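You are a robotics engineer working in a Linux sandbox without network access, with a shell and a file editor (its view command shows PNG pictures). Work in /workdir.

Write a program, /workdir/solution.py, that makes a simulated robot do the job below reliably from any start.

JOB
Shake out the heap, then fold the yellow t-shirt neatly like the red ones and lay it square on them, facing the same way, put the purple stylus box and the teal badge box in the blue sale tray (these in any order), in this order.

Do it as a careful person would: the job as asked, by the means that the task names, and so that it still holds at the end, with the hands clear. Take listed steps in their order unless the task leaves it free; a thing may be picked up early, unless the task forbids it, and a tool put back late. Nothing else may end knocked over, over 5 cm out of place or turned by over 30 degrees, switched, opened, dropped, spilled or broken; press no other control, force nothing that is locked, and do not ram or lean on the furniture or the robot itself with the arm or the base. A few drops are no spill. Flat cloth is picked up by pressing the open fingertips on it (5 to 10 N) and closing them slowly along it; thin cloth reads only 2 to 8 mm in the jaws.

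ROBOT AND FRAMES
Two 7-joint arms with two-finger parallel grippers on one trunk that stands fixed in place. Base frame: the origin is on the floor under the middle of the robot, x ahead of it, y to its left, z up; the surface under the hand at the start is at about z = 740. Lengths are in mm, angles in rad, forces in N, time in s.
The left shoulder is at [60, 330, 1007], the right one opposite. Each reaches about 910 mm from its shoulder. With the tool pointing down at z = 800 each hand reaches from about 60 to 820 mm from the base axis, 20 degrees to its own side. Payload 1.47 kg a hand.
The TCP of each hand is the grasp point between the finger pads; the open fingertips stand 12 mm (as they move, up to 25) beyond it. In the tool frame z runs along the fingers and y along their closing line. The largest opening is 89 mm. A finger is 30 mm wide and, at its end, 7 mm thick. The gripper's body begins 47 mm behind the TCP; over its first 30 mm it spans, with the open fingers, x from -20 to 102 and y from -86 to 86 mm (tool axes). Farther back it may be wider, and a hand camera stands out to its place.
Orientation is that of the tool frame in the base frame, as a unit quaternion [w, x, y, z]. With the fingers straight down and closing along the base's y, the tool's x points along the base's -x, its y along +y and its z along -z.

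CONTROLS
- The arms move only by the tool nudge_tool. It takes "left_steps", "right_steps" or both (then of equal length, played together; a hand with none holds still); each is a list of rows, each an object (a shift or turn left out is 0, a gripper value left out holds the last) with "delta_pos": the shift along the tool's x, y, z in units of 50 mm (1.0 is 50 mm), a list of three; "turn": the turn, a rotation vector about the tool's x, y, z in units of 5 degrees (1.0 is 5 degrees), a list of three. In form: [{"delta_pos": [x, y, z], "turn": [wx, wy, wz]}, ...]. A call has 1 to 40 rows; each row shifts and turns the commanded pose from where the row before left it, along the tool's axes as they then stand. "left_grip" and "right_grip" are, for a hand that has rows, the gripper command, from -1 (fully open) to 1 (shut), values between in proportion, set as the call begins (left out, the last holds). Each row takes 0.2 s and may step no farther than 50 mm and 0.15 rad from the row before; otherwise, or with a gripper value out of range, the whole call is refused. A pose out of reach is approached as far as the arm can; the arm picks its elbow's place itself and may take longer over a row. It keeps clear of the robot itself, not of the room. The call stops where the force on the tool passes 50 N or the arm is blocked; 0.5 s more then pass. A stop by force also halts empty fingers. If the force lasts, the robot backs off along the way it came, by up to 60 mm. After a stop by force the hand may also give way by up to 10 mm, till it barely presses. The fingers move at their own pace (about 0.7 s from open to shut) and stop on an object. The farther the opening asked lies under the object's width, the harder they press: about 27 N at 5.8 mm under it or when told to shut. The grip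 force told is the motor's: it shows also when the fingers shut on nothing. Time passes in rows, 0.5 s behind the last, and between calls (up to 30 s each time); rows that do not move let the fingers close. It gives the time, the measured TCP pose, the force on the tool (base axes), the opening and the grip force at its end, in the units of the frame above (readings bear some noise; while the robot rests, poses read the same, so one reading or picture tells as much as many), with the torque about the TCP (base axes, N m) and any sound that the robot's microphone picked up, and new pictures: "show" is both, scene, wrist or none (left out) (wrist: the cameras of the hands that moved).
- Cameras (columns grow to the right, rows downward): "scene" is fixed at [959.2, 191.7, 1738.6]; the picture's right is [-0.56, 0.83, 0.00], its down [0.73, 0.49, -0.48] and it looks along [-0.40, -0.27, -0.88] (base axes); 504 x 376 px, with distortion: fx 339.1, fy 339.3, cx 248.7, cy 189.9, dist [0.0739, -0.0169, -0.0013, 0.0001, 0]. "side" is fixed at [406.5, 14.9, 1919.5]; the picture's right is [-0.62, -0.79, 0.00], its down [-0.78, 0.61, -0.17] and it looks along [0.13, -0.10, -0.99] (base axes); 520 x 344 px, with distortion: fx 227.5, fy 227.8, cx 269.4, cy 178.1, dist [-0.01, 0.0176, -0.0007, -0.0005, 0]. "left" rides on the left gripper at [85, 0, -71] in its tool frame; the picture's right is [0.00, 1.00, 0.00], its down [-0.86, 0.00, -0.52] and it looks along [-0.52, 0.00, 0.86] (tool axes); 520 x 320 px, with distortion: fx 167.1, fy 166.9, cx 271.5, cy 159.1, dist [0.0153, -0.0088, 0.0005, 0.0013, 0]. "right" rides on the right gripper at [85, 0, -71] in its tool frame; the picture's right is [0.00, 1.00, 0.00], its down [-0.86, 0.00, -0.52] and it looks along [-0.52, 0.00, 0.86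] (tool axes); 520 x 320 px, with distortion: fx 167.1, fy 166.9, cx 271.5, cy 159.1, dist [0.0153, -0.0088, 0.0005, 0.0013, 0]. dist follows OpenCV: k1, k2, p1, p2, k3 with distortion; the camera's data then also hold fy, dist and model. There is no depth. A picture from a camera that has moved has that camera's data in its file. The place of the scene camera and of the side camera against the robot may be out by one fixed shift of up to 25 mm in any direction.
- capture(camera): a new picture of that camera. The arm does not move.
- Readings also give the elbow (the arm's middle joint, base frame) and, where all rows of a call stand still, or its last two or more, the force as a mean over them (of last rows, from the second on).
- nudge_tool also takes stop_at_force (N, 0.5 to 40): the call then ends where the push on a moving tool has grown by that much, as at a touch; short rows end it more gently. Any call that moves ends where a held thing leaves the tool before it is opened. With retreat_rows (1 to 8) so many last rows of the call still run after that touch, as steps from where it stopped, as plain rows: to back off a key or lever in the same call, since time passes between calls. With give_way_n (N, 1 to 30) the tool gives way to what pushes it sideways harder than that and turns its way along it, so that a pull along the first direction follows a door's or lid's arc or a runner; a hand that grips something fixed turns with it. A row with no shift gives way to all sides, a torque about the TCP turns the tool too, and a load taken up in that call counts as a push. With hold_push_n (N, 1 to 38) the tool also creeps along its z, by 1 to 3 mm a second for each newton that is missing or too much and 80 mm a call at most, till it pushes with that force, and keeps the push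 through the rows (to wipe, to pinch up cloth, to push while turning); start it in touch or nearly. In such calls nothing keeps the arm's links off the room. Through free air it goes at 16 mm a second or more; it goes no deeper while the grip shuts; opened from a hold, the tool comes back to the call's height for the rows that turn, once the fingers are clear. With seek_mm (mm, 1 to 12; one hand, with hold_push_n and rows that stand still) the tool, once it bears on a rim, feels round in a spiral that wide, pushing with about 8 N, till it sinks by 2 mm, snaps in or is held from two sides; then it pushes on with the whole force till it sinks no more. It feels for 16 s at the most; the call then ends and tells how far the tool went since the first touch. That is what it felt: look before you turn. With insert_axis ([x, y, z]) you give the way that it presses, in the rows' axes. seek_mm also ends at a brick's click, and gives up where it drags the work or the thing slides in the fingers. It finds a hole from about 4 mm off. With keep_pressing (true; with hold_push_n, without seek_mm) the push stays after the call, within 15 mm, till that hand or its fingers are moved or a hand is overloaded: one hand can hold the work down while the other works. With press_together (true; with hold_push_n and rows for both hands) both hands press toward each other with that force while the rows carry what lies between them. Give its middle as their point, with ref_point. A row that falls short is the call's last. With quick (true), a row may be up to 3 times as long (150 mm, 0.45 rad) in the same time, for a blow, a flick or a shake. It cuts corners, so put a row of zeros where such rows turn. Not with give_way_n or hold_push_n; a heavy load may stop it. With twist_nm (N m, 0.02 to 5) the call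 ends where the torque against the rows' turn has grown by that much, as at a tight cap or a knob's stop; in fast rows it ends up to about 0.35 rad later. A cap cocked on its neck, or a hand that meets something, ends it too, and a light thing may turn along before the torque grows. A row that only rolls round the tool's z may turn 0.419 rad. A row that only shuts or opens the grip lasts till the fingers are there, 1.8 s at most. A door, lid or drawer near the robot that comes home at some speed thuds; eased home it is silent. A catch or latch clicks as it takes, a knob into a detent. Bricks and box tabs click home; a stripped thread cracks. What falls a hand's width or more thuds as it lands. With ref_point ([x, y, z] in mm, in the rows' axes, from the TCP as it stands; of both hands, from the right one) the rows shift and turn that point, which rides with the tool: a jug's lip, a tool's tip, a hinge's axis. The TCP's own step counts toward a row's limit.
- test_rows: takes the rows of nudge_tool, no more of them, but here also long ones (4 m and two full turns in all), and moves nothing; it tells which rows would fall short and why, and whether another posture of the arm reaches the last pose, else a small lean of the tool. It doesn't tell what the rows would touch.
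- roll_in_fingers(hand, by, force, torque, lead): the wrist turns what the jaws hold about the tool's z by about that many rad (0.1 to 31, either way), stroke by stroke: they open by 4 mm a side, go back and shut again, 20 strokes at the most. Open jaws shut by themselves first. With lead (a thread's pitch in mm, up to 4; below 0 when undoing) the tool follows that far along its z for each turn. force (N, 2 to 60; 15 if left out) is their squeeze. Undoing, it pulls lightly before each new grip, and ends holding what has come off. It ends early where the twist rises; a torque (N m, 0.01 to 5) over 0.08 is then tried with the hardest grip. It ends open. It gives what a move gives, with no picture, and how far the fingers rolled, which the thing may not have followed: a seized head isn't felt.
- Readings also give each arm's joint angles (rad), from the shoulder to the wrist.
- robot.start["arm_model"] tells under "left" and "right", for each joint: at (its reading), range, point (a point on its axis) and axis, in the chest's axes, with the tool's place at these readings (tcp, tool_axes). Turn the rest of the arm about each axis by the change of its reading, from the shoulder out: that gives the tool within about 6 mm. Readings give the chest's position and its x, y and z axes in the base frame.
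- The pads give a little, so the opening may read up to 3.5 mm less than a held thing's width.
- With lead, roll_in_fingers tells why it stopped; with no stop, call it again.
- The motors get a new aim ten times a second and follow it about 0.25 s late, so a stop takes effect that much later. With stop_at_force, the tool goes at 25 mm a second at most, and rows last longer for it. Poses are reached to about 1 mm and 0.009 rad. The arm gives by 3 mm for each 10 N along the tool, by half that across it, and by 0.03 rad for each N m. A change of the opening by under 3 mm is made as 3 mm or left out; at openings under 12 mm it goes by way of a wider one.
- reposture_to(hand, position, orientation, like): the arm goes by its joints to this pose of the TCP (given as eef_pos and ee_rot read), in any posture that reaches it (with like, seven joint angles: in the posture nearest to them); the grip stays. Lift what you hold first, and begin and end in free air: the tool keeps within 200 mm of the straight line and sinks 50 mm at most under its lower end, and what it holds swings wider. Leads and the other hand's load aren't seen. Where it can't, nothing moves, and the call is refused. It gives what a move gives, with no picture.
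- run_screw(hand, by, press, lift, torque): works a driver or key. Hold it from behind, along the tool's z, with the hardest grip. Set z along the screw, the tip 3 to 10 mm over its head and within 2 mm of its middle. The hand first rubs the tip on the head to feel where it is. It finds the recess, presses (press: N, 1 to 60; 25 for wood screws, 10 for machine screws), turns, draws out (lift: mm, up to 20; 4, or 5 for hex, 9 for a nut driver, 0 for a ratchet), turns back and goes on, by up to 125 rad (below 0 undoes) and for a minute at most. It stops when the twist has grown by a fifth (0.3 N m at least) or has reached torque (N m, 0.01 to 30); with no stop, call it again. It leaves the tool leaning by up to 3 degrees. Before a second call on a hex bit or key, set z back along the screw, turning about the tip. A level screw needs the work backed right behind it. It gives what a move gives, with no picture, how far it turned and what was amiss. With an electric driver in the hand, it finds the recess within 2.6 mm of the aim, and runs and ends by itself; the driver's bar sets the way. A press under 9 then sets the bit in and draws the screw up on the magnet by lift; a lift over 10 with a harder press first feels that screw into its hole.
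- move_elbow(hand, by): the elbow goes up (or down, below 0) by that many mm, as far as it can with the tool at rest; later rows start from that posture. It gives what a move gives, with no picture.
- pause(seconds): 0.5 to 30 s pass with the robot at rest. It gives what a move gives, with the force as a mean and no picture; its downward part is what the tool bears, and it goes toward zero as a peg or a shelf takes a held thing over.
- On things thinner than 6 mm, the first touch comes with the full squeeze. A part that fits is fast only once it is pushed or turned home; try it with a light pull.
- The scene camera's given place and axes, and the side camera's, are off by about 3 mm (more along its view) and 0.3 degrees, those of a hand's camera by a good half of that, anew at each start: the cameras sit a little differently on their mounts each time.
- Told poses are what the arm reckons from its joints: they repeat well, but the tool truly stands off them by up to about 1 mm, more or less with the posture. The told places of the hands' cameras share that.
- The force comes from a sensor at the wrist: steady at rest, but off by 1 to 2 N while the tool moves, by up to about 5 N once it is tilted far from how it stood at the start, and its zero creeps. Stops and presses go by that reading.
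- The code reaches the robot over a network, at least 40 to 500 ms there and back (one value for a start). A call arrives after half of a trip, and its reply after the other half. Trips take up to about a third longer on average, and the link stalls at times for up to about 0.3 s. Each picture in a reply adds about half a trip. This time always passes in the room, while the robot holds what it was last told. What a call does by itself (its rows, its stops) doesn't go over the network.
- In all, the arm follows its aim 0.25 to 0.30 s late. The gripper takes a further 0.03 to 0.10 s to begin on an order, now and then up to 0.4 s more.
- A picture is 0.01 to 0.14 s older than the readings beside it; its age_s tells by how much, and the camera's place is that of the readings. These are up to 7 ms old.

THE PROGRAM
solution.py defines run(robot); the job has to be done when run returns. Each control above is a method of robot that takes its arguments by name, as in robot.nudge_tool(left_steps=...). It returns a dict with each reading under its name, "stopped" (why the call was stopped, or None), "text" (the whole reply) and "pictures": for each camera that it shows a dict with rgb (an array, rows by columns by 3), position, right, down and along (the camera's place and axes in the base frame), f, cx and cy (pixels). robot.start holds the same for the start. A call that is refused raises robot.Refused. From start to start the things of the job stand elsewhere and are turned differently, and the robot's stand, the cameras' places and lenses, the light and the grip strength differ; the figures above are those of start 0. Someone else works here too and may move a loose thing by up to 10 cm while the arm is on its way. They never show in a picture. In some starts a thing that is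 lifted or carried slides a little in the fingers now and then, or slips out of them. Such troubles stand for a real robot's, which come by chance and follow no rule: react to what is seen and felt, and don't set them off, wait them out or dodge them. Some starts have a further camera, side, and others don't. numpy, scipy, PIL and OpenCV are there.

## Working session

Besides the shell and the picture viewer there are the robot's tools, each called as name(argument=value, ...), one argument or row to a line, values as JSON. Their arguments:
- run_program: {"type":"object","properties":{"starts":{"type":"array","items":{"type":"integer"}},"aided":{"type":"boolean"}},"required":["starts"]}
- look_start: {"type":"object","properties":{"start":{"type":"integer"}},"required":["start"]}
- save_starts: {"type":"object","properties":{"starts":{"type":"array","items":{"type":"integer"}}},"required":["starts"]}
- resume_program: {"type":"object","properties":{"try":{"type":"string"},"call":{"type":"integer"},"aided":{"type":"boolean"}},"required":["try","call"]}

Start 0 reads:
time_s: 0.0
left_eef_pos: [382.9, 81.4, 1079.0]
left_ee_rot: [0.0, 0.0, 1.0, 0.0]
left_wrist_force: [0.0, 0.0, 0.0]
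left_moment: [0.0, 0.0, 0.0]
left_width: 88.8
left_grasp_force: 0.0
left_joint angles: [0.66, -0.241, -0.003, 1.972, 0.0, 1.41, -2.485]
left_elbow: [45.1, 342.1, 1304.0]
right_eef_pos: [391.2, -247.1, 1116.0]
right_ee_rot: [0.0, 0.0, 1.0, 0.0]
right_wrist_force: [0.0, 0.0, 0.0]
right_moment: [0.0, 0.0, 0.0]
right_width: 88.8
right_grasp_force: 0.0
right_joint angles: [1.342, -0.684, -0.714, 2.016, -0.429, 1.669, -2.436]
right_elbow: [58.0, -488.0, 1258.9]
chest position: [0.0, -0.0, 1007.1]
chest axes: [[1.0, 0.0, 0.0], [0.0, 1.0, 0.0], [0.0, 0.0, 1.0]]
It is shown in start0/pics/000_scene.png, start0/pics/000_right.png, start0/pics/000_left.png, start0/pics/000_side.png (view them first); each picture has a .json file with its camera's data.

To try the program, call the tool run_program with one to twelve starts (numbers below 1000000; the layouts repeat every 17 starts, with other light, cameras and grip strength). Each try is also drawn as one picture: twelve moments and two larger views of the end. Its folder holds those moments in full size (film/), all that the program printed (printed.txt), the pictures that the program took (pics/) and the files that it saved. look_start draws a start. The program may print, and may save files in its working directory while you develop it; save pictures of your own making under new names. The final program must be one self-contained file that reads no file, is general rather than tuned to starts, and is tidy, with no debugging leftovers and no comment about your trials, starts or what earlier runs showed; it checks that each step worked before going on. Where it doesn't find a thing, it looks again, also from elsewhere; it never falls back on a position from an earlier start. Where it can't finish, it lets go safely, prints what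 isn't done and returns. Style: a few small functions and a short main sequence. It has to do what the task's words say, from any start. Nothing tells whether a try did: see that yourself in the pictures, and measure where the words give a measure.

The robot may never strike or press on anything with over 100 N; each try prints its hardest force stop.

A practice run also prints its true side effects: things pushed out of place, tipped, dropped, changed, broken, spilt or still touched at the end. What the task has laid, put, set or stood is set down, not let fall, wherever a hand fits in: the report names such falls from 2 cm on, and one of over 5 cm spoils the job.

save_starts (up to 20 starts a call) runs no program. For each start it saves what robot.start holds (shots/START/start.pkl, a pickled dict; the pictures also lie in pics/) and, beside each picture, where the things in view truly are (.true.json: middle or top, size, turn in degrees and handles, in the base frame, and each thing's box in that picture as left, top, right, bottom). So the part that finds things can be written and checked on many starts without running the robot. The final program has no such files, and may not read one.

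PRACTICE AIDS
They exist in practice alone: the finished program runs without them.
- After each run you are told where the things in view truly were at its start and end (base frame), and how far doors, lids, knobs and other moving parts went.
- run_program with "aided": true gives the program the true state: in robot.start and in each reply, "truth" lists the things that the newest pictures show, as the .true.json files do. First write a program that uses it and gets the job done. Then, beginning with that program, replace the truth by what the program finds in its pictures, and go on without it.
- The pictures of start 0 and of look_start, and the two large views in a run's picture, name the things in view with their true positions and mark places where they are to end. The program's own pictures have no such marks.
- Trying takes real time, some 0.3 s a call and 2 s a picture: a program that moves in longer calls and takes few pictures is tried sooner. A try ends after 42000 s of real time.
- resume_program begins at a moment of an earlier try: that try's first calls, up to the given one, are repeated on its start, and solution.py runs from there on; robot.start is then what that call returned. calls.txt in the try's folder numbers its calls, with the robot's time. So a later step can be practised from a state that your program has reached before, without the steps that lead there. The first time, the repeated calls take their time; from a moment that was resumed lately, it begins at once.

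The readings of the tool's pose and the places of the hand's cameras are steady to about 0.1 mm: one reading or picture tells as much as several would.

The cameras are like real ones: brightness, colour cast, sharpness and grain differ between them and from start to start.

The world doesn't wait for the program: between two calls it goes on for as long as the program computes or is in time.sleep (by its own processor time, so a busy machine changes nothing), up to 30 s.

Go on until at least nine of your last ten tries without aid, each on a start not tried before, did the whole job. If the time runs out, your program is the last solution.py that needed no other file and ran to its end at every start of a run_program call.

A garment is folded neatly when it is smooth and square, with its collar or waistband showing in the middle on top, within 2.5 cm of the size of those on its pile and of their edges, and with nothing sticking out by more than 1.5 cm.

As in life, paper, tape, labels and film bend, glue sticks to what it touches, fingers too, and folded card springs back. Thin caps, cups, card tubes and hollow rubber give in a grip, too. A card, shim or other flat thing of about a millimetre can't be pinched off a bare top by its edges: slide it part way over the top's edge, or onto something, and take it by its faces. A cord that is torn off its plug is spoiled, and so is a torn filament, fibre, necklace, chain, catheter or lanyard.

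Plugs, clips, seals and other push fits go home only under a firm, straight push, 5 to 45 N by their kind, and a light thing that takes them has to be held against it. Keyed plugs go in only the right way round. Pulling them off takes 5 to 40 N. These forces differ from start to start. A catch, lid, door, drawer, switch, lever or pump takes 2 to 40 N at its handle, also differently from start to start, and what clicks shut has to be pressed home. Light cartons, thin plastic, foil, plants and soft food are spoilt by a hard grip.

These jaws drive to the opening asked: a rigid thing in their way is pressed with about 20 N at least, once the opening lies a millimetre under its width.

```bash
cd /workdir && ls -laR . | head -50 && cat start0/pics/*.json && nproc && free -g && python3 -c "import cv2, numpy, scipy; print(cv2.__version__, numpy.__version__, scipy.__version__)"
```

```text
.:
total 16
drwxr-xr-x  4 agent agent 4096 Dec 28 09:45 .
drwxr-xr-x 22 root  root  4096 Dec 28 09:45 ..
drwxr-xr-x  2 agent agent 4096 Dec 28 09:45 pics
drwxr-xr-x  3 agent agent 4096 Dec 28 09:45 start0

./pics:
total 8
drwxr-xr-x 2 agent agent 4096 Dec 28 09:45 .
drwxr-xr-x 4 agent agent 4096 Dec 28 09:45 ..

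./start0:
total 12
drwxr-xr-x 3 agent agent 4096 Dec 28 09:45 .
drwxr-xr-x 4 agent agent 4096 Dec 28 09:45 ..
drwxr-xr-x 2 agent agent 4096 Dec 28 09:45 pics

./start0/pics:
total 1044
drwxr-xr-x 2 agent agent   4096 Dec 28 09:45 .
drwxr-xr-x 3 agent agent   4096 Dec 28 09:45 ..
-rw-r--r-- 1 agent agent    268 Jan  1  1970 000_left.json
-rw-r--r-- 1 agent agent 224798 Jan  1  1970 000_left.png
-rw-r--r-- 1 agent agent    271 Jan  1  1970 000_right.json
-rw-r--r-- 1 agent agent 251862 Jan  1  1970 000_right.png
-rw-r--r-- 1 agent agent    274 Jan  1  1970 000_scene.json
-rw-r--r-- 1 agent agent 263864 Jan  1  1970 000_scene.png
-rw-r--r-- 1 agent agent    273 Jan  1  1970 000_side.json
-rw-r--r-- 1 agent agent 298503 Jan  1  1970 000_side.png
{"position": [298.0, 81.0, 1149.9], "right": [-0.0002, 1.0, -0.0005], "down": [0.856, 0.0004, 0.517], "along": [0.517, -0.0003, -0.856], "f": 167.1, "cx": 271.5, "cy": 159.1, "fy": 166.9, "dist": [0.0153, -0.0088, 0.0005, 0.0013, 0], "model": "radial", "age_s": 0.037}{"position": [305.6, -247.7, 1186.6], "right": [-0.0005, 1.0, -0.0003], "down": [0.8555, 0.0006, 0.5178], "along": [0.5178, -0.0, -0.8555], "f": 167.1, "cx": 271.5, "cy": 159.1, "fy": 166.9, "dist": [0.0153, -0.0088, 0.0005, 0.0013, 0], "model": "radial", "age_s": 0.014}{"position": [959.2, 191.7, 1738.6], "right": [-0.5624, 0.8269, 0.0], "down": [0.7253, 0.4933, -0.4802], "along": [-0.397, -0.2701, -0.8772], "f": 339.1, "cx": 248.7, "cy": 189.9, "fy": 339.3, "dist": [0.0739, -0.0169, -0.0013, 0.0001, 0], "model": "radial", "age_s": 0.056}{"position": [406.5, 14.9, 1919.5], "right": [-0.6173, -0.7868, 0.0], "down": [-0.7757, 0.6086, -0.1672], "along": [0.1316, -0.1032, -0.9859], "f": 227.5, "cx": 269.4, "cy": 178.1, "fy": 227.8, "dist": [-0.01, 0.0176, -0.0007, -0.0005,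 0], "model": "radial", "age_s": 0.06}2
               total        used        free      shared  buff/cache   available
Mem:               3           0           3           0           0           3
Swap:              0           0           0
4.12.0 2.3.5 1.16.1
```

View /workdir/start0/pics/000_scene.png

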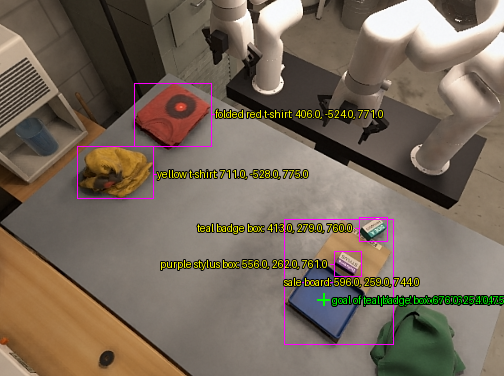

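View /workdir/start0/pics/000_side.png

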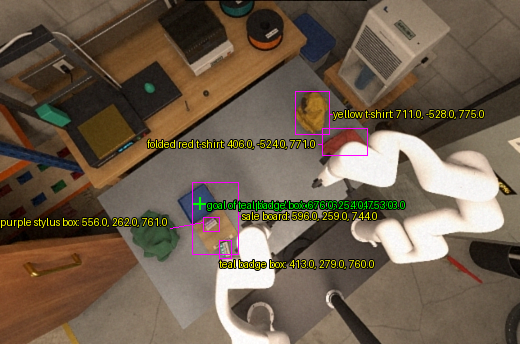

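View /workdir/start0/pics/000_left.png

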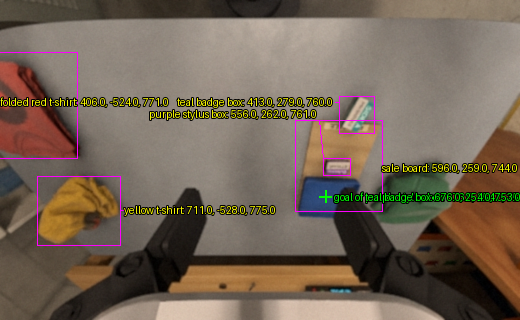

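View /workdir/start0/pics/000_right.png

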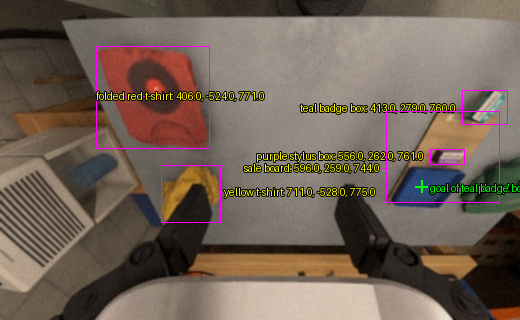

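save_starts(
  starts=[0,1,2,3,4,5,6,7,8,9,10,11,12,13,14,15,16],
)

```text
shots/0: start.pkl, pics/000_scene.true.json, pics/000_right.true.json, pics/000_left.true.json, pics/000_side.true.json
shots/1: start.pkl, pics/000_scene.true.json, pics/000_right.true.json, pics/000_left.true.json, pics/000_side.true.json
shots/2: start.pkl, pics/000_scene.true.json, pics/000_right.true.json, pics/000_left.true.json, pics/000_side.true.json
shots/3: start.pkl, pics/000_scene.true.json, pics/000_right.true.json, pics/000_left.true.json, pics/000_side.true.json
shots/4: start.pkl, pics/000_scene.true.json, pics/000_right.true.json, pics/000_left.true.json, pics/000_side.true.json
shots/5: start.pkl, pics/000_scene.true.json, pics/000_right.true.json, pics/000_left.true.json, pics/000_side.true.json
shots/6: start.pkl, pics/000_scene.true.json, pics/000_right.true.json, pics/000_left.true.json, pics/000_side.true.json
shots/7: start.pkl, pics/000_scene.true.json, pics/000_right.true.json, pics/000_left.true.json, pics/000_side.true.json
shots/8: start.pkl, pics/000_scene.true.json, pics/000_right.true.json, pics/000_left.true.json, pics/000_side.true.json
shots/9: start.pkl, pics/000_scene.true.json, pics/000_right.true.json, pics/000_left.true.json, pics/000_side.true.json
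shots/10: start.pkl, pics/000_scene.true.json, pics/000_right.true.json, pics/000_left.true.json, pics/000_side.true.json
shots/11: start.pkl, pics/000_scene.true.json, pics/000_right.true.json, pics/000_left.true.json, pics/000_side.true.json
shots/12: start.pkl, pics/000_scene.true.json, pics/000_right.true.json, pics/000_left.true.json, pics/000_side.true.json
shots/13: start.pkl, pics/000_scene.true.json, pics/000_right.true.json, pics/000_left.true.json, pics/000_side.true.json
shots/14: start.pkl, pics/000_scene.true.json, pics/000_right.true.json, pics/000_left.true.json, pics/000_side.true.json
shots/15: start.pkl, pics/000_scene.true.json, pics/000_right.true.json, pics/000_left.true.json, pics/000_side.true.json
shots/16: start.pkl, pics/000_scene.true.json, pics/000_right.true.json, pics/000_left.true.json, pics/000_side.true.json
```

```bash
cd /workdir && ls shots/0 shots/0/pics && cat shots/0/pics/000_scene.true.json && echo && python3 -c "
import pickle
d=pickle.load(open('shots/0/start.pkl','rb'))
for k,v in d.items():
    if k=='pictures':
        for c,p in v.items():
            print(c,{a:(b if a!='rgb' else b.shape) for a,b in p.items()})
    else: print(k,':',v)
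"; pip list 2>/dev/null; which gcc g++ cc
```

```text
shots/0:
pics
start.pkl

shots/0/pics:
000_left.json
000_left.png
000_left.true.json
000_right.json
000_right.png
000_right.true.json
000_scene.json
000_scene.png
000_scene.true.json
000_side.json
000_side.png
000_side.true.json
{"time_s": 0.0, "things": [{"name": "yellow t-shirt", "centre": [711.0, -528.0, 775.0], "corners": [[737.0, -439.0, 752.0], [605.0, -456.0, 744.0], [719.0, -641.0, 743.0], [812.0, -595.0, 747.0]], "top_z": 867.0, "own_corners": [[631.0, -521.0, 742.0], [707.0, -505.0, 741.0], [724.0, -627.0, 741.0], [653.0, -453.0, 743.0]], "lies_open": 0.17, "neck": [802.0, -584.0, 742.0], "box": [77, 146, 153, 198]}, {"name": "purple stylus box", "centre": [556.0, 262.0, 761.0], "size": [60.0, 40.0, 24.0], "yaw": -91.0, "tilt": 0, "foot_top_z": [749.0, 773.0], "box": [334, 251, 361, 276]}, {"name": "sale tray", "top": [676.0, 254.0, 753.0], "size": [154.0, 144.0], "yaw": -94.0}, {"name": "teal badge box", "centre": [413.0, 279.0, 760.0], "size": [70.0, 40.0, 28.0], "yaw": -23.0, "tilt": 8, "foot_top_z": [740.0, 779.0], "box": [359, 217, 387, 241]}, {"name": "sale board", "centre": [596.0, 259.0, 744.0], "size": [170.0, 320.0, 9.0], "yaw": -94.0, "tilt": 0, "foot_top_z": [740.0, 749.0], "box": [284, 219, 393, 344]}, {"name": "folded red t-shirt", "centre": [406.0, -524.0, 771.0], "size": [215.0, 244.0, 21.0], "yaw": -91.0, "tilt": 0, "foot_top_z": [761.0, 781.0], "box": [134, 83, 211, 146]}]}
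stopped : None
text : time_s: 0.0
left_eef_pos: [382.9, 81.4, 1079.0]
left_ee_rot: [0.0, 0.0, 1.0, 0.0]
left_wrist_force: [0.0, 0.0, 0.0]
left_moment: [0.0, 0.0, 0.0]
left_width: 88.8
left_grasp_force: 0.0
left_joint angles: [0.66, -0.241, -0.003, 1.972, 0.0, 1.41, -2.485]
left_elbow: [45.1, 342.1, 1304.0]
right_eef_pos: [391.2, -247.1, 1116.0]
right_ee_rot: [0.0, 0.0, 1.0, 0.0]
right_wrist_force: [0.0, 0.0, 0.0]
right_moment: [0.0, 0.0, 0.0]
right_width: 88.8
right_grasp_force: 0.0
right_joint angles: [1.342, -0.684, -0.714, 2.016, -0.429, 1.669, -2.436]
right_elbow: [58.0, -488.0, 1258.9]
chest position: [0.0, -0.0, 1007.1]
chest axes: [[1.0, 0.0, 0.0], [0.0, 1.0, 0.0], [0.0, 0.0, 1.0]]
time_s : 0.0
left_eef_pos : [382.9, 81.4, 1079.0]
left_ee_rot : [0.0, 0.0, 1.0, 0.0]
left_wrist_force : [0.0, 0.0, 0.0]
left_moment : [0.0, 0.0, 0.0]
left_width : 88.8
left_grasp_force : 0.0
left_joint angles : [0.66, -0.241, -0.003, 1.972, 0.0, 1.41, -2.485]
left_elbow : [45.1, 342.1, 1304.0]
right_eef_pos : [391.2, -247.1, 1116.0]
right_ee_rot : [0.0, 0.0, 1.0, 0.0]
right_wrist_force : [0.0, 0.0, 0.0]
right_moment : [0.0, 0.0, 0.0]
right_width : 88.8
right_grasp_force : 0.0
right_joint angles : [1.342, -0.684, -0.714, 2.016, -0.429, 1.669, -2.436]
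right_elbow : [58.0, -488.0, 1258.9]
chest position : [0.0, -0.0, 1007.1]
chest axes : [[1.0, 0.0, 0.0], [0.0, 1.0, 0.0], [0.0, 0.0, 1.0]]
scene {'position': array([ 959.2,  191.7, 1738.6]), 'right': array([-0.5624,  0.8269,  0.    ]), 'down': array([ 0.7253,  0.4933, -0.4802]), 'along': array([-0.397 , -0.2701, -0.8772]), 'f': 339.1, 'cx': 248.7, 'cy': 189.9, 'fy': 339.3, 'dist': array([ 0.0739, -0.0169, -0.0013,  0.0001,  0.    ]), 'model': 'radial', 'age_s': 0.056, 'rgb': (376, 504, 3)}
right {'position': array([ 305.6, -247.7, 1186.6]), 'right': array([-5.e-04,  1.e+00, -3.e-04]), 'down': array([8.555e-01, 6.000e-04, 5.178e-01]), 'along': array([ 0.5178, -0.    , -0.8555]), 'f': 167.1, 'cx': 271.5, 'cy': 159.1, 'fy': 166.9, 'dist': array([ 0.0153, -0.0088,  0.0005,  0.0013,  0.    ]), 'model': 'radial', 'age_s': 0.014, 'rgb': (320, 520, 3)}
left {'position': array([ 298. ,   81. , 1149.9]), 'right': array([-2.e-04,  1.e+00, -5.e-04]), 'down': array([8.56e-01, 4.00e-04, 5.17e-01]), 'along': array([ 5.17e-01, -3.00e-04, -8.56e-01]), 'f': 167.1, 'cx': 271.5, 'cy': 159.1, 'fy': 166.9, 'dist': array([ 0.0153, -0.0088,  0.0005,  0.0013,  0.    ]), 'model': 'radial', 'age_s': 0.037, 'rgb': (320, 520, 3)}
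side {'position': array([ 406.5,   14.9, 1919.5]), 'right': array([-0.6173, -0.7868,  0.    ]), 'down': array([-0.7757,  0.6086, -0.1672]), 'along': array([ 0.1316, -0.1032, -0.9859]), 'f': 227.5, 'cx': 269.4, 'cy': 178.1, 'fy': 227.8, 'dist': array([-0.01  ,  0.0176, -0.0007, -0.0005,  0.    ]), 'model': 'radial', 'age_s': 0.06, 'rgb': (344, 520, 3)}
arm_model : {'left': {'at': [0.65921, -0.24155, -0.00297, 1.97275, -0.00052, 1.41023, -2.48517], 'range': [[-3.05433, 3.05433], [-2.02458, 2.05949], [-3.05433, 3.05433], [-0.05236, 3.15905], [-3.05433, 3.05433], [-1.65806, 3.10669], [-3.05433, 3.05433]], 'point': [[60.0, 330.0, 0.0], [60.0, 330.0, 0.0], [4.6, 372.9, 284.5], [45.0, 341.8, 297.1], [322.7, 128.0, 318.8], [322.7, 128.0, 318.8], [382.9, 81.6, 221.8]], 'axis': [[0.0, 0.0, -1.0], [0.6124, 0.7905, 0.0], [0.1891, -0.1465, -0.971], [0.6101, 0.7923, -0.0007], [-0.7821, 0.6024, 0.1598], [0.6102, 0.7923, -0.0002], [0.0001, 0.0002, 1.0]], 'slides': [False, False, False, False, False, False, False], 'tcp': [382.9, 81.6, 72.0], 'tool_axes': [[-1.0, -0.0001, 0.0001], [-0.0001, 1.0, -0.0002], [-0.0001, -0.0002, -1.0]]}, 'right': {'at': [1.34146, -0.68487, -0.71332, 2.0162, -0.42953, 1.66853, -2.43578], 'range': [[-3.05433, 3.05433], [-2.02458, 2.05949], [-3.05433, 3.05433], [-0.05236, 3.15905], [-3.05433, 3.05433], [-1.65806, 3.10669], [-3.05433, 3.05433]], 'point': [[60.0, -330.0, 0.0], [60.0, -330.0, 0.0], [17.9, -510.5, 226.9], [58.3, -488.4, 252.0], [333.3, -296.2, 355.8], [333.3, -296.2, 355.8], [391.2, -246.9, 258.8]], 'axis': [[0.0, 0.0, 1.0], [-0.9738, 0.2274, 0.0], [-0.1438, -0.616, 0.7745], [-0.6212, 0.6655, 0.4139], [0.7572, 0.6458, 0.0981], [-0.6489, 0.7609, -0.0006], [0.0007, -0.0001, -1.0]], 'slides': [False, False, False, False, False, False, False], 'tcp': [391.3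, -246.9, 109.0], 'tool_axes': [[-1.0, -0.0002, -0.0007], [-0.0002, 1.0, -0.0001], [0.0007, -0.0001, -1.0]]}}which: no gcc in (/usr/local/sbin:/usr/local/bin:/usr/sbin:/usr/bin:/sbin:/bin)
which: no g++ in (/usr/local/sbin:/usr/local/bin:/usr/sbin:/usr/bin:/sbin:/bin)
which: no cc in (/usr/local/sbin:/usr/local/bin:/usr/sbin:/usr/bin:/sbin:/bin)
```

```bash
cd /workdir && mkdir -p dev view && cat > dev/ov.py <<'E'
import pickle, json, numpy as np, cv2
ims=[]
for s in range(17):
    d=pickle.load(open(f'shots/{s}/start.pkl','rb'))
    print(s, list(d['pictures']), d['left_eef_pos'], d['right_eef_pos'], d['chest position'], d['pictures']['scene']['position'], d['pictures']['scene']['rgb'].shape, d['pictures']['scene']['f'], d['pictures']['left']['rgb'].shape, d['pictures']['left']['f'])
    T={}
    for c in d['pictures']:
        for t in json.load(open(f'shots/{s}/pics/000_{c}.true.json'))['things']:
            T[t['name']]=t
    for n,t in T.items():
        print('    ',n,{k:v for k,v in t.items() if k in('centre','top','size','yaw','tilt','foot_top_z','top_z','lies_open')})
    im=cv2.resize(d['pictures']['scene']['rgb'],(504,376))[:,:,::-1].copy()
    cv2.putText(im,str(s),(5,20),0,0.7,(0,255,255),2)
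    ims.append(im)
ims.append(np.zeros_like(ims[0]))
for k in range(2):
    cv2.imwrite(f'view/ov{k}.png',np.vstack([np.hstack(ims[k*9+i*3:k*9+i*3+3]) for i in range(3)]))
E
python3 dev/ov.py; python3 -c "
import pkgutil; print([m.name for m in pkgutil.iter_modules() if 'site-packages' in str(m.module_finder) or 'dist-packages' in str(m.module_finder)])"; python3 --version
```

```text
0 ['scene', 'right', 'left', 'side'] [382.9, 81.4, 1079.0] [391.2, -247.1, 1116.0] [0.0, -0.0, 1007.1] [ 959.2  191.7 1738.6] (376, 504, 3) 339.1 (320, 520, 3) 167.1
     yellow t-shirt {'centre': [711.0, -528.0, 775.0], 'top_z': 867.0, 'lies_open': 0.17}
     purple stylus box {'centre': [556.0, 262.0, 761.0], 'size': [60.0, 40.0, 24.0], 'yaw': -91.0, 'tilt': 0, 'foot_top_z': [749.0, 773.0]}
     sale tray {'top': [676.0, 254.0, 753.0], 'size': [154.0, 144.0], 'yaw': -94.0}
     teal badge box {'centre': [413.0, 279.0, 760.0], 'size': [70.0, 40.0, 28.0], 'yaw': -23.0, 'tilt': 8, 'foot_top_z': [740.0, 779.0]}
     sale board {'centre': [596.0, 259.0, 744.0], 'size': [170.0, 320.0, 9.0], 'yaw': -94.0, 'tilt': 0, 'foot_top_z': [740.0, 749.0]}
     folded red t-shirt {'centre': [406.0, -524.0, 771.0], 'size': [215.0, 244.0, 21.0], 'yaw': -91.0, 'tilt': 0, 'foot_top_z': [761.0, 781.0]}
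1 ['scene', 'right', 'left', 'side'] [380.3, 262.3, 1116.3] [436.1, -155.3, 1014.2] [0.0, -0.1, 1007.1] [1135.   -76.6 1678.8] (376, 504, 3) 365.5 (320, 520, 3) 167.1
     yellow t-shirt {'centre': [751.0, -399.0, 775.0], 'top_z': 867.0, 'lies_open': 0.17}
     purple stylus box {'centre': [565.0, 405.0, 761.0], 'size': [60.0, 40.0, 24.0], 'yaw': -87.0, 'tilt': 0, 'foot_top_z': [749.0, 773.0]}
     sale tray {'top': [685.0, 405.0, 753.0], 'size': [154.0, 144.0], 'yaw': -90.0}
     teal badge box {'centre': [307.0, 415.0, 754.0], 'size': [70.0, 40.0, 28.0], 'yaw': 68.0, 'tilt': 0, 'foot_top_z': [740.0, 768.0]}
     folded red t-shirt {'centre': [405.0, -367.0, 750.0], 'size': [215.0, 244.0, 21.0], 'yaw': -91.0, 'tilt': 0, 'foot_top_z': [738.0, 762.0]}
2 ['scene', 'right', 'left', 'side'] [415.0, 204.4, 1035.0] [377.0, -107.7, 1071.7] [0.0, 0.0, 1006.9] [1054.6  296.1 1742.9] (376, 504, 3) 357.3 (320, 520, 3) 167.1
     yellow t-shirt {'centre': [781.0, -376.0, 775.0], 'top_z': 867.0, 'lies_open': 0.17}
     purple stylus box {'centre': [603.0, 420.0, 761.0], 'size': [60.0, 40.0, 24.0], 'yaw': -87.0, 'tilt': 0, 'foot_top_z': [749.0, 773.0]}
     sale tray {'top': [723.0, 420.0, 753.0], 'size': [154.0, 144.0], 'yaw': -90.0}
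     teal badge box {'centre': [523.0, 474.0, 763.0], 'size': [70.0, 40.0, 28.0], 'yaw': -73.0, 'tilt': 0, 'foot_top_z': [749.0, 777.0]}
     folded red t-shirt {'centre': [475.0, -367.0, 750.0], 'size': [215.0, 244.0, 21.0], 'yaw': -88.0, 'tilt': 0, 'foot_top_z': [738.0, 762.0]}
     sale board {'centre': [643.0, 420.0, 744.0], 'size': [170.0, 320.0, 9.0], 'yaw': -90.0, 'tilt': 0, 'foot_top_z': [740.0, 749.0]}
3 ['scene', 'right', 'left', 'side'] [449.6, 110.6, 1052.0] [405.9, -222.7, 1053.6] [-0.0, 0.0, 1006.9] [1059.1  441.8 1479.2] (376, 504, 3) 342.0 (320, 520, 3) 167.1
     yellow t-shirt {'centre': [673.0, -539.0, 775.0], 'top_z': 867.0, 'lies_open': 0.17}
     purple stylus box {'centre': [510.0, 259.0, 761.0], 'size': [60.0, 40.0, 24.0], 'yaw': -81.0, 'tilt': 0, 'foot_top_z': [749.0, 773.0]}
     sale tray {'top': [629.0, 272.0, 753.0], 'size': [154.0, 144.0], 'yaw': -84.0}
     teal badge box {'centre': [394.0, 303.0, 763.0], 'size': [70.0, 40.0, 28.0], 'yaw': 65.0, 'tilt': 0, 'foot_top_z': [749.0, 777.0]}
     sale board {'centre': [550.0, 264.0, 744.0], 'size': [170.0, 320.0, 9.0], 'yaw': -84.0, 'tilt': 0, 'foot_top_z': [740.0, 749.0]}
     blue sale tray {'centre': [629.0, 272.0, 763.0], 'size': [160.0, 150.0, 28.0], 'yaw': -84.0, 'tilt': 0, 'foot_top_z': [749.0, 777.0]}
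     folded red t-shirt {'centre': [366.0, -548.0, 750.0], 'size': [215.0, 244.0, 21.0], 'yaw': -97.0, 'tilt': 0, 'foot_top_z': [738.0, 762.0]}
4 ['scene', 'right', 'left', 'side'] [430.9, 167.7, 1008.0] [420.2, -194.4, 1069.5] [0.0, 0.0, 1007.0] [ 976.   160.4 1727. ] (376, 504, 3) 348.7 (320, 520, 3) 167.1
     yellow t-shirt {'centre': [675.0, -559.0, 775.0], 'top_z': 867.0, 'lies_open': 0.17}
     purple stylus box {'centre': [518.0, 279.0, 761.0], 'size': [60.0, 40.0, 24.0], 'yaw': -88.0, 'tilt': 0, 'foot_top_z': [749.0, 773.0]}
     sale tray {'top': [638.0, 277.0, 753.0], 'size': [154.0, 144.0], 'yaw': -91.0}
     teal badge box {'centre': [379.0, 303.0, 760.0], 'size': [70.0, 40.0, 28.0], 'yaw': 151.0, 'tilt': 9, 'foot_top_z': [740.0, 780.0]}
     sale board {'centre': [558.0, 278.0, 744.0], 'size': [170.0, 320.0, 9.0], 'yaw': -91.0, 'tilt': 0, 'foot_top_z': [740.0, 749.0]}
     blue sale tray {'centre': [638.0, 277.0, 763.0], 'size': [160.0, 150.0, 28.0], 'yaw': -91.0, 'tilt': 0, 'foot_top_z': [749.0, 777.0]}
     folded red t-shirt {'centre': [341.0, -504.0, 771.0], 'size': [215.0, 244.0, 21.0], 'yaw': -88.0, 'tilt': 0, 'foot_top_z': [761.0, 781.0]}
5 ['scene', 'right', 'left', 'side'] [384.5, 258.2, 1056.5] [377.5, -102.6, 1081.7] [0.0, -0.2, 1007.0] [1083.3 -569.  1501.9] (376, 504, 3) 398.2 (320, 520, 3) 167.1
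     yellow t-shirt {'centre': [710.0, -351.0, 775.0], 'top_z': 868.0, 'lies_open': 0.18}
     purple stylus box {'centre': [551.0, 422.0, 761.0], 'size': [60.0, 40.0, 24.0], 'yaw': -81.0, 'tilt': 0, 'foot_top_z': [749.0, 773.0]}
     sale tray {'top': [670.0, 434.0, 753.0], 'size': [154.0, 144.0], 'yaw': -84.0}
     teal badge box {'centre': [410.0, 482.0, 761.0], 'size': [70.0, 40.0, 28.0], 'yaw': -168.0, 'tilt': 11, 'foot_top_z': [740.0, 781.0]}
     sale board {'centre': [591.0, 426.0, 744.0], 'size': [170.0, 320.0, 9.0], 'yaw': -84.0, 'tilt': 0, 'foot_top_z': [740.0, 749.0]}
     folded red t-shirt {'centre': [402.0, -379.0, 750.0], 'size': [215.0, 244.0, 21.0], 'yaw': -94.0, 'tilt': 0, 'foot_top_z': [738.0, 762.0]}
6 ['scene', 'right', 'left', 'side'] [335.8, 620.3, 1008.4] [371.2, -125.1, 1097.5] [-0.0, -0.1, 1006.9] [1109.1  393.4 1724.2] (376, 504, 3) 312.3 (320, 520, 3) 167.1
     yellow t-shirt {'centre': [790.0, -454.0, 775.0], 'top_z': 868.0, 'lies_open': 0.17}
     purple stylus box {'centre': [615.0, 355.0, 761.0], 'size': [60.0, 40.0, 24.0], 'yaw': -87.0, 'tilt': 0, 'foot_top_z': [749.0, 773.0]}
     sale tray {'top': [735.0, 355.0, 753.0], 'size': [154.0, 144.0], 'yaw': -90.0}
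     teal badge box {'centre': [459.0, 395.0, 759.0], 'size': [70.0, 40.0, 28.0], 'yaw': 42.0, 'tilt': 7, 'foot_top_z': [740.0, 777.0]}
     folded red t-shirt {'centre': [442.0, -417.0, 771.0], 'size': [215.0, 244.0, 21.0], 'yaw': -89.0, 'tilt': 0, 'foot_top_z': [761.0, 781.0]}
     green shorts {'centre': [714.0, 614.0, 773.0], 'top_z': 855.0, 'lies_open': 0.18}
7 ['scene', 'right', 'left', 'side'] [401.9, 229.0, 1100.1] [387.3, -59.9, 1050.1] [-0.1, 0.1, 1007.1] [1006.2  749.8 1444.3] (376, 504, 3) 325.6 (320, 520, 3) 167.1
     yellow t-shirt {'centre': [777.0, -361.0, 775.0], 'top_z': 867.0, 'lies_open': 0.17}
     purple stylus box {'centre': [601.0, 428.0, 761.0], 'size': [60.0, 40.0, 24.0], 'yaw': -92.0, 'tilt': 0, 'foot_top_z': [749.0, 773.0]}
     sale tray {'top': [720.0, 419.0, 753.0], 'size': [154.0, 144.0], 'yaw': -95.0}
     teal badge box {'centre': [513.0, 463.0, 763.0], 'size': [70.0, 40.0, 28.0], 'yaw': 56.0, 'tilt': 0, 'foot_top_z': [749.0, 777.0]}
     folded red t-shirt {'centre': [461.0, -392.0, 771.0], 'size': [215.0, 244.0, 21.0], 'yaw': -85.0, 'tilt': 0, 'foot_top_z': [761.0, 781.0]}
8 ['scene', 'right', 'left', 'side'] [418.7, 197.4, 1050.1] [440.0, -143.5, 1048.3] [-0.0, 0.1, 1007.0] [1364.7   83.  1998. ] (376, 504, 3) 496.9 (320, 520, 3) 167.1
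     yellow t-shirt {'centre': [753.0, -395.0, 775.0], 'top_z': 867.0, 'lies_open': 0.17}
     purple stylus box {'centre': [600.0, 398.0, 761.0], 'size': [60.0, 40.0, 24.0], 'yaw': -94.0, 'tilt': 0, 'foot_top_z': [749.0, 773.0]}
     sale tray {'top': [719.0, 384.0, 753.0], 'size': [154.0, 144.0], 'yaw': -97.0}
     teal badge box {'centre': [460.0, 459.0, 759.0], 'size': [70.0, 40.0, 28.0], 'yaw': -9.0, 'tilt': 9, 'foot_top_z': [740.0, 778.0]}
     folded red t-shirt {'centre': [458.0, -454.0, 750.0], 'size': [215.0, 244.0, 21.0], 'yaw': -91.0, 'tilt': 0, 'foot_top_z': [738.0, 762.0]}
     sale board {'centre': [640.0, 393.0, 744.0], 'size': [170.0, 320.0, 9.0], 'yaw': -97.0, 'tilt': 0, 'foot_top_z': [740.0, 749.0]}
9 ['scene', 'right', 'left', 'side'] [462.6, 322.0, 1016.7] [440.1, -143.9, 1062.2] [0.0, -0.1, 1006.9] [ 898.2  602.  1640.9] (376, 504, 3) 297.4 (320, 520, 3) 167.1
     yellow t-shirt {'centre': [721.0, -350.0, 775.0], 'top_z': 867.0, 'lies_open': 0.18}
     purple stylus box {'centre': [565.0, 405.0, 761.0], 'size': [60.0, 40.0, 24.0], 'yaw': -87.0, 'tilt': 0, 'foot_top_z': [749.0, 773.0]}
     sale tray {'top': [685.0, 405.0, 753.0], 'size': [154.0, 144.0], 'yaw': -90.0}
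     teal badge box {'centre': [304.0, 332.0, 754.0], 'size': [70.0, 40.0, 28.0], 'yaw': 134.0, 'tilt': 0, 'foot_top_z': [740.0, 768.0]}
     sale board {'centre': [605.0, 405.0, 744.0], 'size': [170.0, 320.0, 9.0], 'yaw': -90.0, 'tilt': 0, 'foot_top_z': [740.0, 749.0]}
     blue sale tray {'centre': [685.0, 405.0, 763.0], 'size': [160.0, 150.0, 28.0], 'yaw': -90.0, 'tilt': 0, 'foot_top_z': [749.0, 777.0]}
     folded red t-shirt {'centre': [417.0, -393.0, 750.0], 'size': [215.0, 244.0, 21.0], 'yaw': -89.0, 'tilt': 0, 'foot_top_z': [738.0, 762.0]}
10 ['scene', 'right', 'left', 'side'] [420.0, 194.5, 1033.8] [437.9, -150.5, 1053.1] [-0.1, 0.1, 1007.0] [1119.7  580.6 1440.8] (376, 504, 3) 337.8 (320, 520, 3) 167.1
     yellow t-shirt {'centre': [725.0, -372.0, 775.0], 'top_z': 867.0, 'lies_open': 0.17}
     purple stylus box {'centre': [565.0, 405.0, 761.0], 'size': [60.0, 40.0, 24.0], 'yaw': -87.0, 'tilt': 0, 'foot_top_z': [749.0, 773.0]}
     sale tray {'top': [685.0, 405.0, 753.0], 'size': [154.0, 144.0], 'yaw': -90.0}
     teal badge box {'centre': [307.0, 344.0, 754.0], 'size': [70.0, 40.0, 28.0], 'yaw': 70.0, 'tilt': 0, 'foot_top_z': [740.0, 768.0]}
     folded red t-shirt {'centre': [411.0, -373.0, 750.0], 'size': [215.0, 244.0, 21.0], 'yaw': -93.0, 'tilt': 0, 'foot_top_z': [738.0, 762.0]}
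     sale board {'centre': [605.0, 405.0, 744.0], 'size': [170.0, 320.0, 9.0], 'yaw': -90.0, 'tilt': 0, 'foot_top_z': [740.0, 749.0]}
     blue sale tray {'centre': [685.0, 405.0, 763.0], 'size': [160.0, 150.0, 28.0], 'yaw': -90.0, 'tilt': 0, 'foot_top_z': [749.0, 777.0]}
11 ['scene', 'right', 'left', 'side'] [381.0, 90.7, 1108.1] [476.7, -313.5, 1008.0] [0.0, -0.1, 1007.3] [1178.7 -554.1 1406.6] (376, 504, 3) 384.4 (320, 520, 3) 167.1
     yellow t-shirt {'centre': [695.0, -541.0, 775.0], 'top_z': 868.0, 'lies_open': 0.18}
     purple stylus box {'centre': [513.0, 270.0, 761.0], 'size': [60.0, 40.0, 24.0], 'yaw': -90.0, 'tilt': 0, 'foot_top_z': [749.0, 773.0]}
     sale tray {'top': [633.0, 264.0, 753.0], 'size': [154.0, 144.0], 'yaw': -93.0}
     teal badge box {'centre': [443.0, 274.0, 763.0], 'size': [70.0, 40.0, 28.0], 'yaw': -90.0, 'tilt': 0, 'foot_top_z': [749.0, 777.0]}
     folded red t-shirt {'centre': [353.0, -552.0, 750.0], 'size': [215.0, 244.0, 21.0], 'yaw': -93.0, 'tilt': 0, 'foot_top_z': [738.0, 762.0]}
     sale board {'centre': [553.0, 268.0, 744.0], 'size': [170.0, 320.0, 9.0], 'yaw': -93.0, 'tilt': 0, 'foot_top_z': [740.0, 749.0]}
12 ['scene', 'right', 'left', 'side'] [409.1, 216.2, 1087.8] [450.5, -107.0, 1041.8] [-0.1, -0.0, 1006.7] [ 943.6  690.9 1475.2] (376, 504, 3) 315.9 (320, 520, 3) 167.1
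     yellow t-shirt {'centre': [729.0, -388.0, 775.0], 'top_z': 867.0, 'lies_open': 0.17}
     purple stylus box {'centre': [568.0, 374.0, 761.0], 'size': [60.0, 40.0, 24.0], 'yaw': -92.0, 'tilt': 0, 'foot_top_z': [749.0, 773.0]}
     sale tray {'top': [687.0, 364.0, 753.0], 'size': [154.0, 144.0], 'yaw': -95.0}
     teal badge box {'centre': [451.0, 381.0, 763.0], 'size': [70.0, 40.0, 28.0], 'yaw': 163.0, 'tilt': 0, 'foot_top_z': [749.0, 777.0]}
     folded red t-shirt {'centre': [419.0, -415.0, 750.0], 'size': [215.0, 244.0, 21.0], 'yaw': -89.0, 'tilt': 0, 'foot_top_z': [738.0, 762.0]}
     sale board {'centre': [607.0, 371.0, 744.0], 'size': [170.0, 320.0, 9.0], 'yaw': -95.0, 'tilt': 0, 'foot_top_z': [740.0, 749.0]}
13 ['scene', 'right', 'left', 'side'] [287.7, 659.9, 1071.3] [390.1, -33.8, 1076.2] [-0.2, -0.0, 1006.9] [ 751.4 -538.  1709.7] (376, 504, 3) 295.5 (320, 520, 3) 167.1
     yellow t-shirt {'centre': [783.0, -328.0, 775.0], 'top_z': 868.0, 'lies_open': 0.17}
     purple stylus box {'centre': [614.0, 472.0, 761.0], 'size': [60.0, 40.0, 24.0], 'yaw': -88.0, 'tilt': 0, 'foot_top_z': [749.0, 773.0]}
     sale tray {'top': [734.0, 469.0, 753.0], 'size': [154.0, 144.0], 'yaw': -91.0}
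     teal badge box {'centre': [492.0, 491.0, 763.0], 'size': [70.0, 40.0, 28.0], 'yaw': -16.0, 'tilt': 13, 'foot_top_z': [740.0, 785.0]}
     folded red t-shirt {'centre': [468.0, -322.0, 750.0], 'size': [215.0, 244.0, 21.0], 'yaw': -88.0, 'tilt': 0, 'foot_top_z': [738.0, 762.0]}
14 ['scene', 'right', 'left', 'side'] [379.5, 264.9, 1115.8] [389.7, -38.8, 1087.9] [0.1, -0.1, 1007.1] [ 889.5 -586.6 1598. ] (376, 504, 3) 342.3 (320, 520, 3) 167.1
     yellow t-shirt {'centre': [775.0, -324.0, 775.0], 'top_z': 868.0, 'lies_open': 0.17}
     purple stylus box {'centre': [611.0, 453.0, 761.0], 'size': [60.0, 40.0, 24.0], 'yaw': -81.0, 'tilt': 0, 'foot_top_z': [749.0, 773.0]}
     sale tray {'top': [730.0, 466.0, 753.0], 'size': [154.0, 144.0], 'yaw': -84.0}
     teal badge box {'centre': [525.0, 542.0, 761.0], 'size': [70.0, 40.0, 28.0], 'yaw': -69.0, 'tilt': 11, 'foot_top_z': [740.0, 782.0]}
     folded red t-shirt {'centre': [462.0, -325.0, 750.0], 'size': [215.0, 244.0, 21.0], 'yaw': -90.0, 'tilt': 0, 'foot_top_z': [738.0, 762.0]}
15 ['scene', 'right', 'left', 'side'] [446.1, 293.7, 1039.1] [390.6, -29.9, 1055.6] [-0.1, -0.1, 1007.1] [1320.8 -236.1 1444.6] (376, 504, 3) 359.3 (320, 520, 3) 167.1
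     yellow t-shirt {'centre': [751.0, -345.0, 775.0], 'top_z': 867.0, 'lies_open': 0.18}
     purple stylus box {'centre': [555.0, 480.0, 761.0], 'size': [60.0, 40.0, 24.0], 'yaw': -87.0, 'tilt': 0, 'foot_top_z': [749.0, 773.0]}
     sale tray {'top': [675.0, 480.0, 753.0], 'size': [154.0, 144.0], 'yaw': -90.0}
     teal badge box {'centre': [484.0, 519.0, 763.0], 'size': [70.0, 40.0, 28.0], 'yaw': -109.0, 'tilt': 0, 'foot_top_z': [749.0, 777.0]}
     sale board {'centre': [595.0, 480.0, 744.0], 'size': [170.0, 320.0, 9.0], 'yaw': -90.0, 'tilt': 0, 'foot_top_z': [740.0, 749.0]}
     blue sale tray {'centre': [675.0, 480.0, 763.0], 'size': [160.0, 150.0, 28.0], 'yaw': -90.0, 'tilt': 0, 'foot_top_z': [749.0, 777.0]}
     folded red t-shirt {'centre': [421.0, -341.0, 750.0], 'size': [215.0, 244.0, 21.0], 'yaw': -95.0, 'tilt': 0, 'foot_top_z': [738.0, 762.0]}
16 ['scene', 'right', 'left', 'side'] [389.5, 249.5, 1114.9] [384.1, -76.2, 1082.9] [0.1, 0.1, 1007.1] [ 936.5  666.3 1593. ] (376, 504, 3) 303.7 (320, 520, 3) 167.1
     yellow t-shirt {'centre': [750.0, -332.0, 775.0], 'top_z': 868.0, 'lies_open': 0.18}
     purple stylus box {'centre': [552.0, 472.0, 761.0], 'size': [60.0, 40.0, 24.0], 'yaw': -99.0, 'tilt': 0, 'foot_top_z': [749.0, 773.0]}
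     sale tray {'top': [669.0, 448.0, 753.0], 'size': [154.0, 144.0], 'yaw': -102.0}
     teal badge box {'centre': [475.0, 581.0, 762.0], 'size': [70.0, 40.0, 28.0], 'yaw': 6.0, 'tilt': 17, 'foot_top_z': [740.0, 784.0]}
     folded red t-shirt {'centre': [416.0, -331.0, 750.0], 'size': [215.0, 244.0, 21.0], 'yaw': -84.0, 'tilt': 0, 'foot_top_z': [738.0, 762.0]}
['OpenGL', 'PIL', 'absl', 'etils', 'fsspec', 'glfw', 'importlib_resources', 'mujoco', 'numpy', 'scipy', 'typing_extensions', 'zipp']
Python 3.13.15
```

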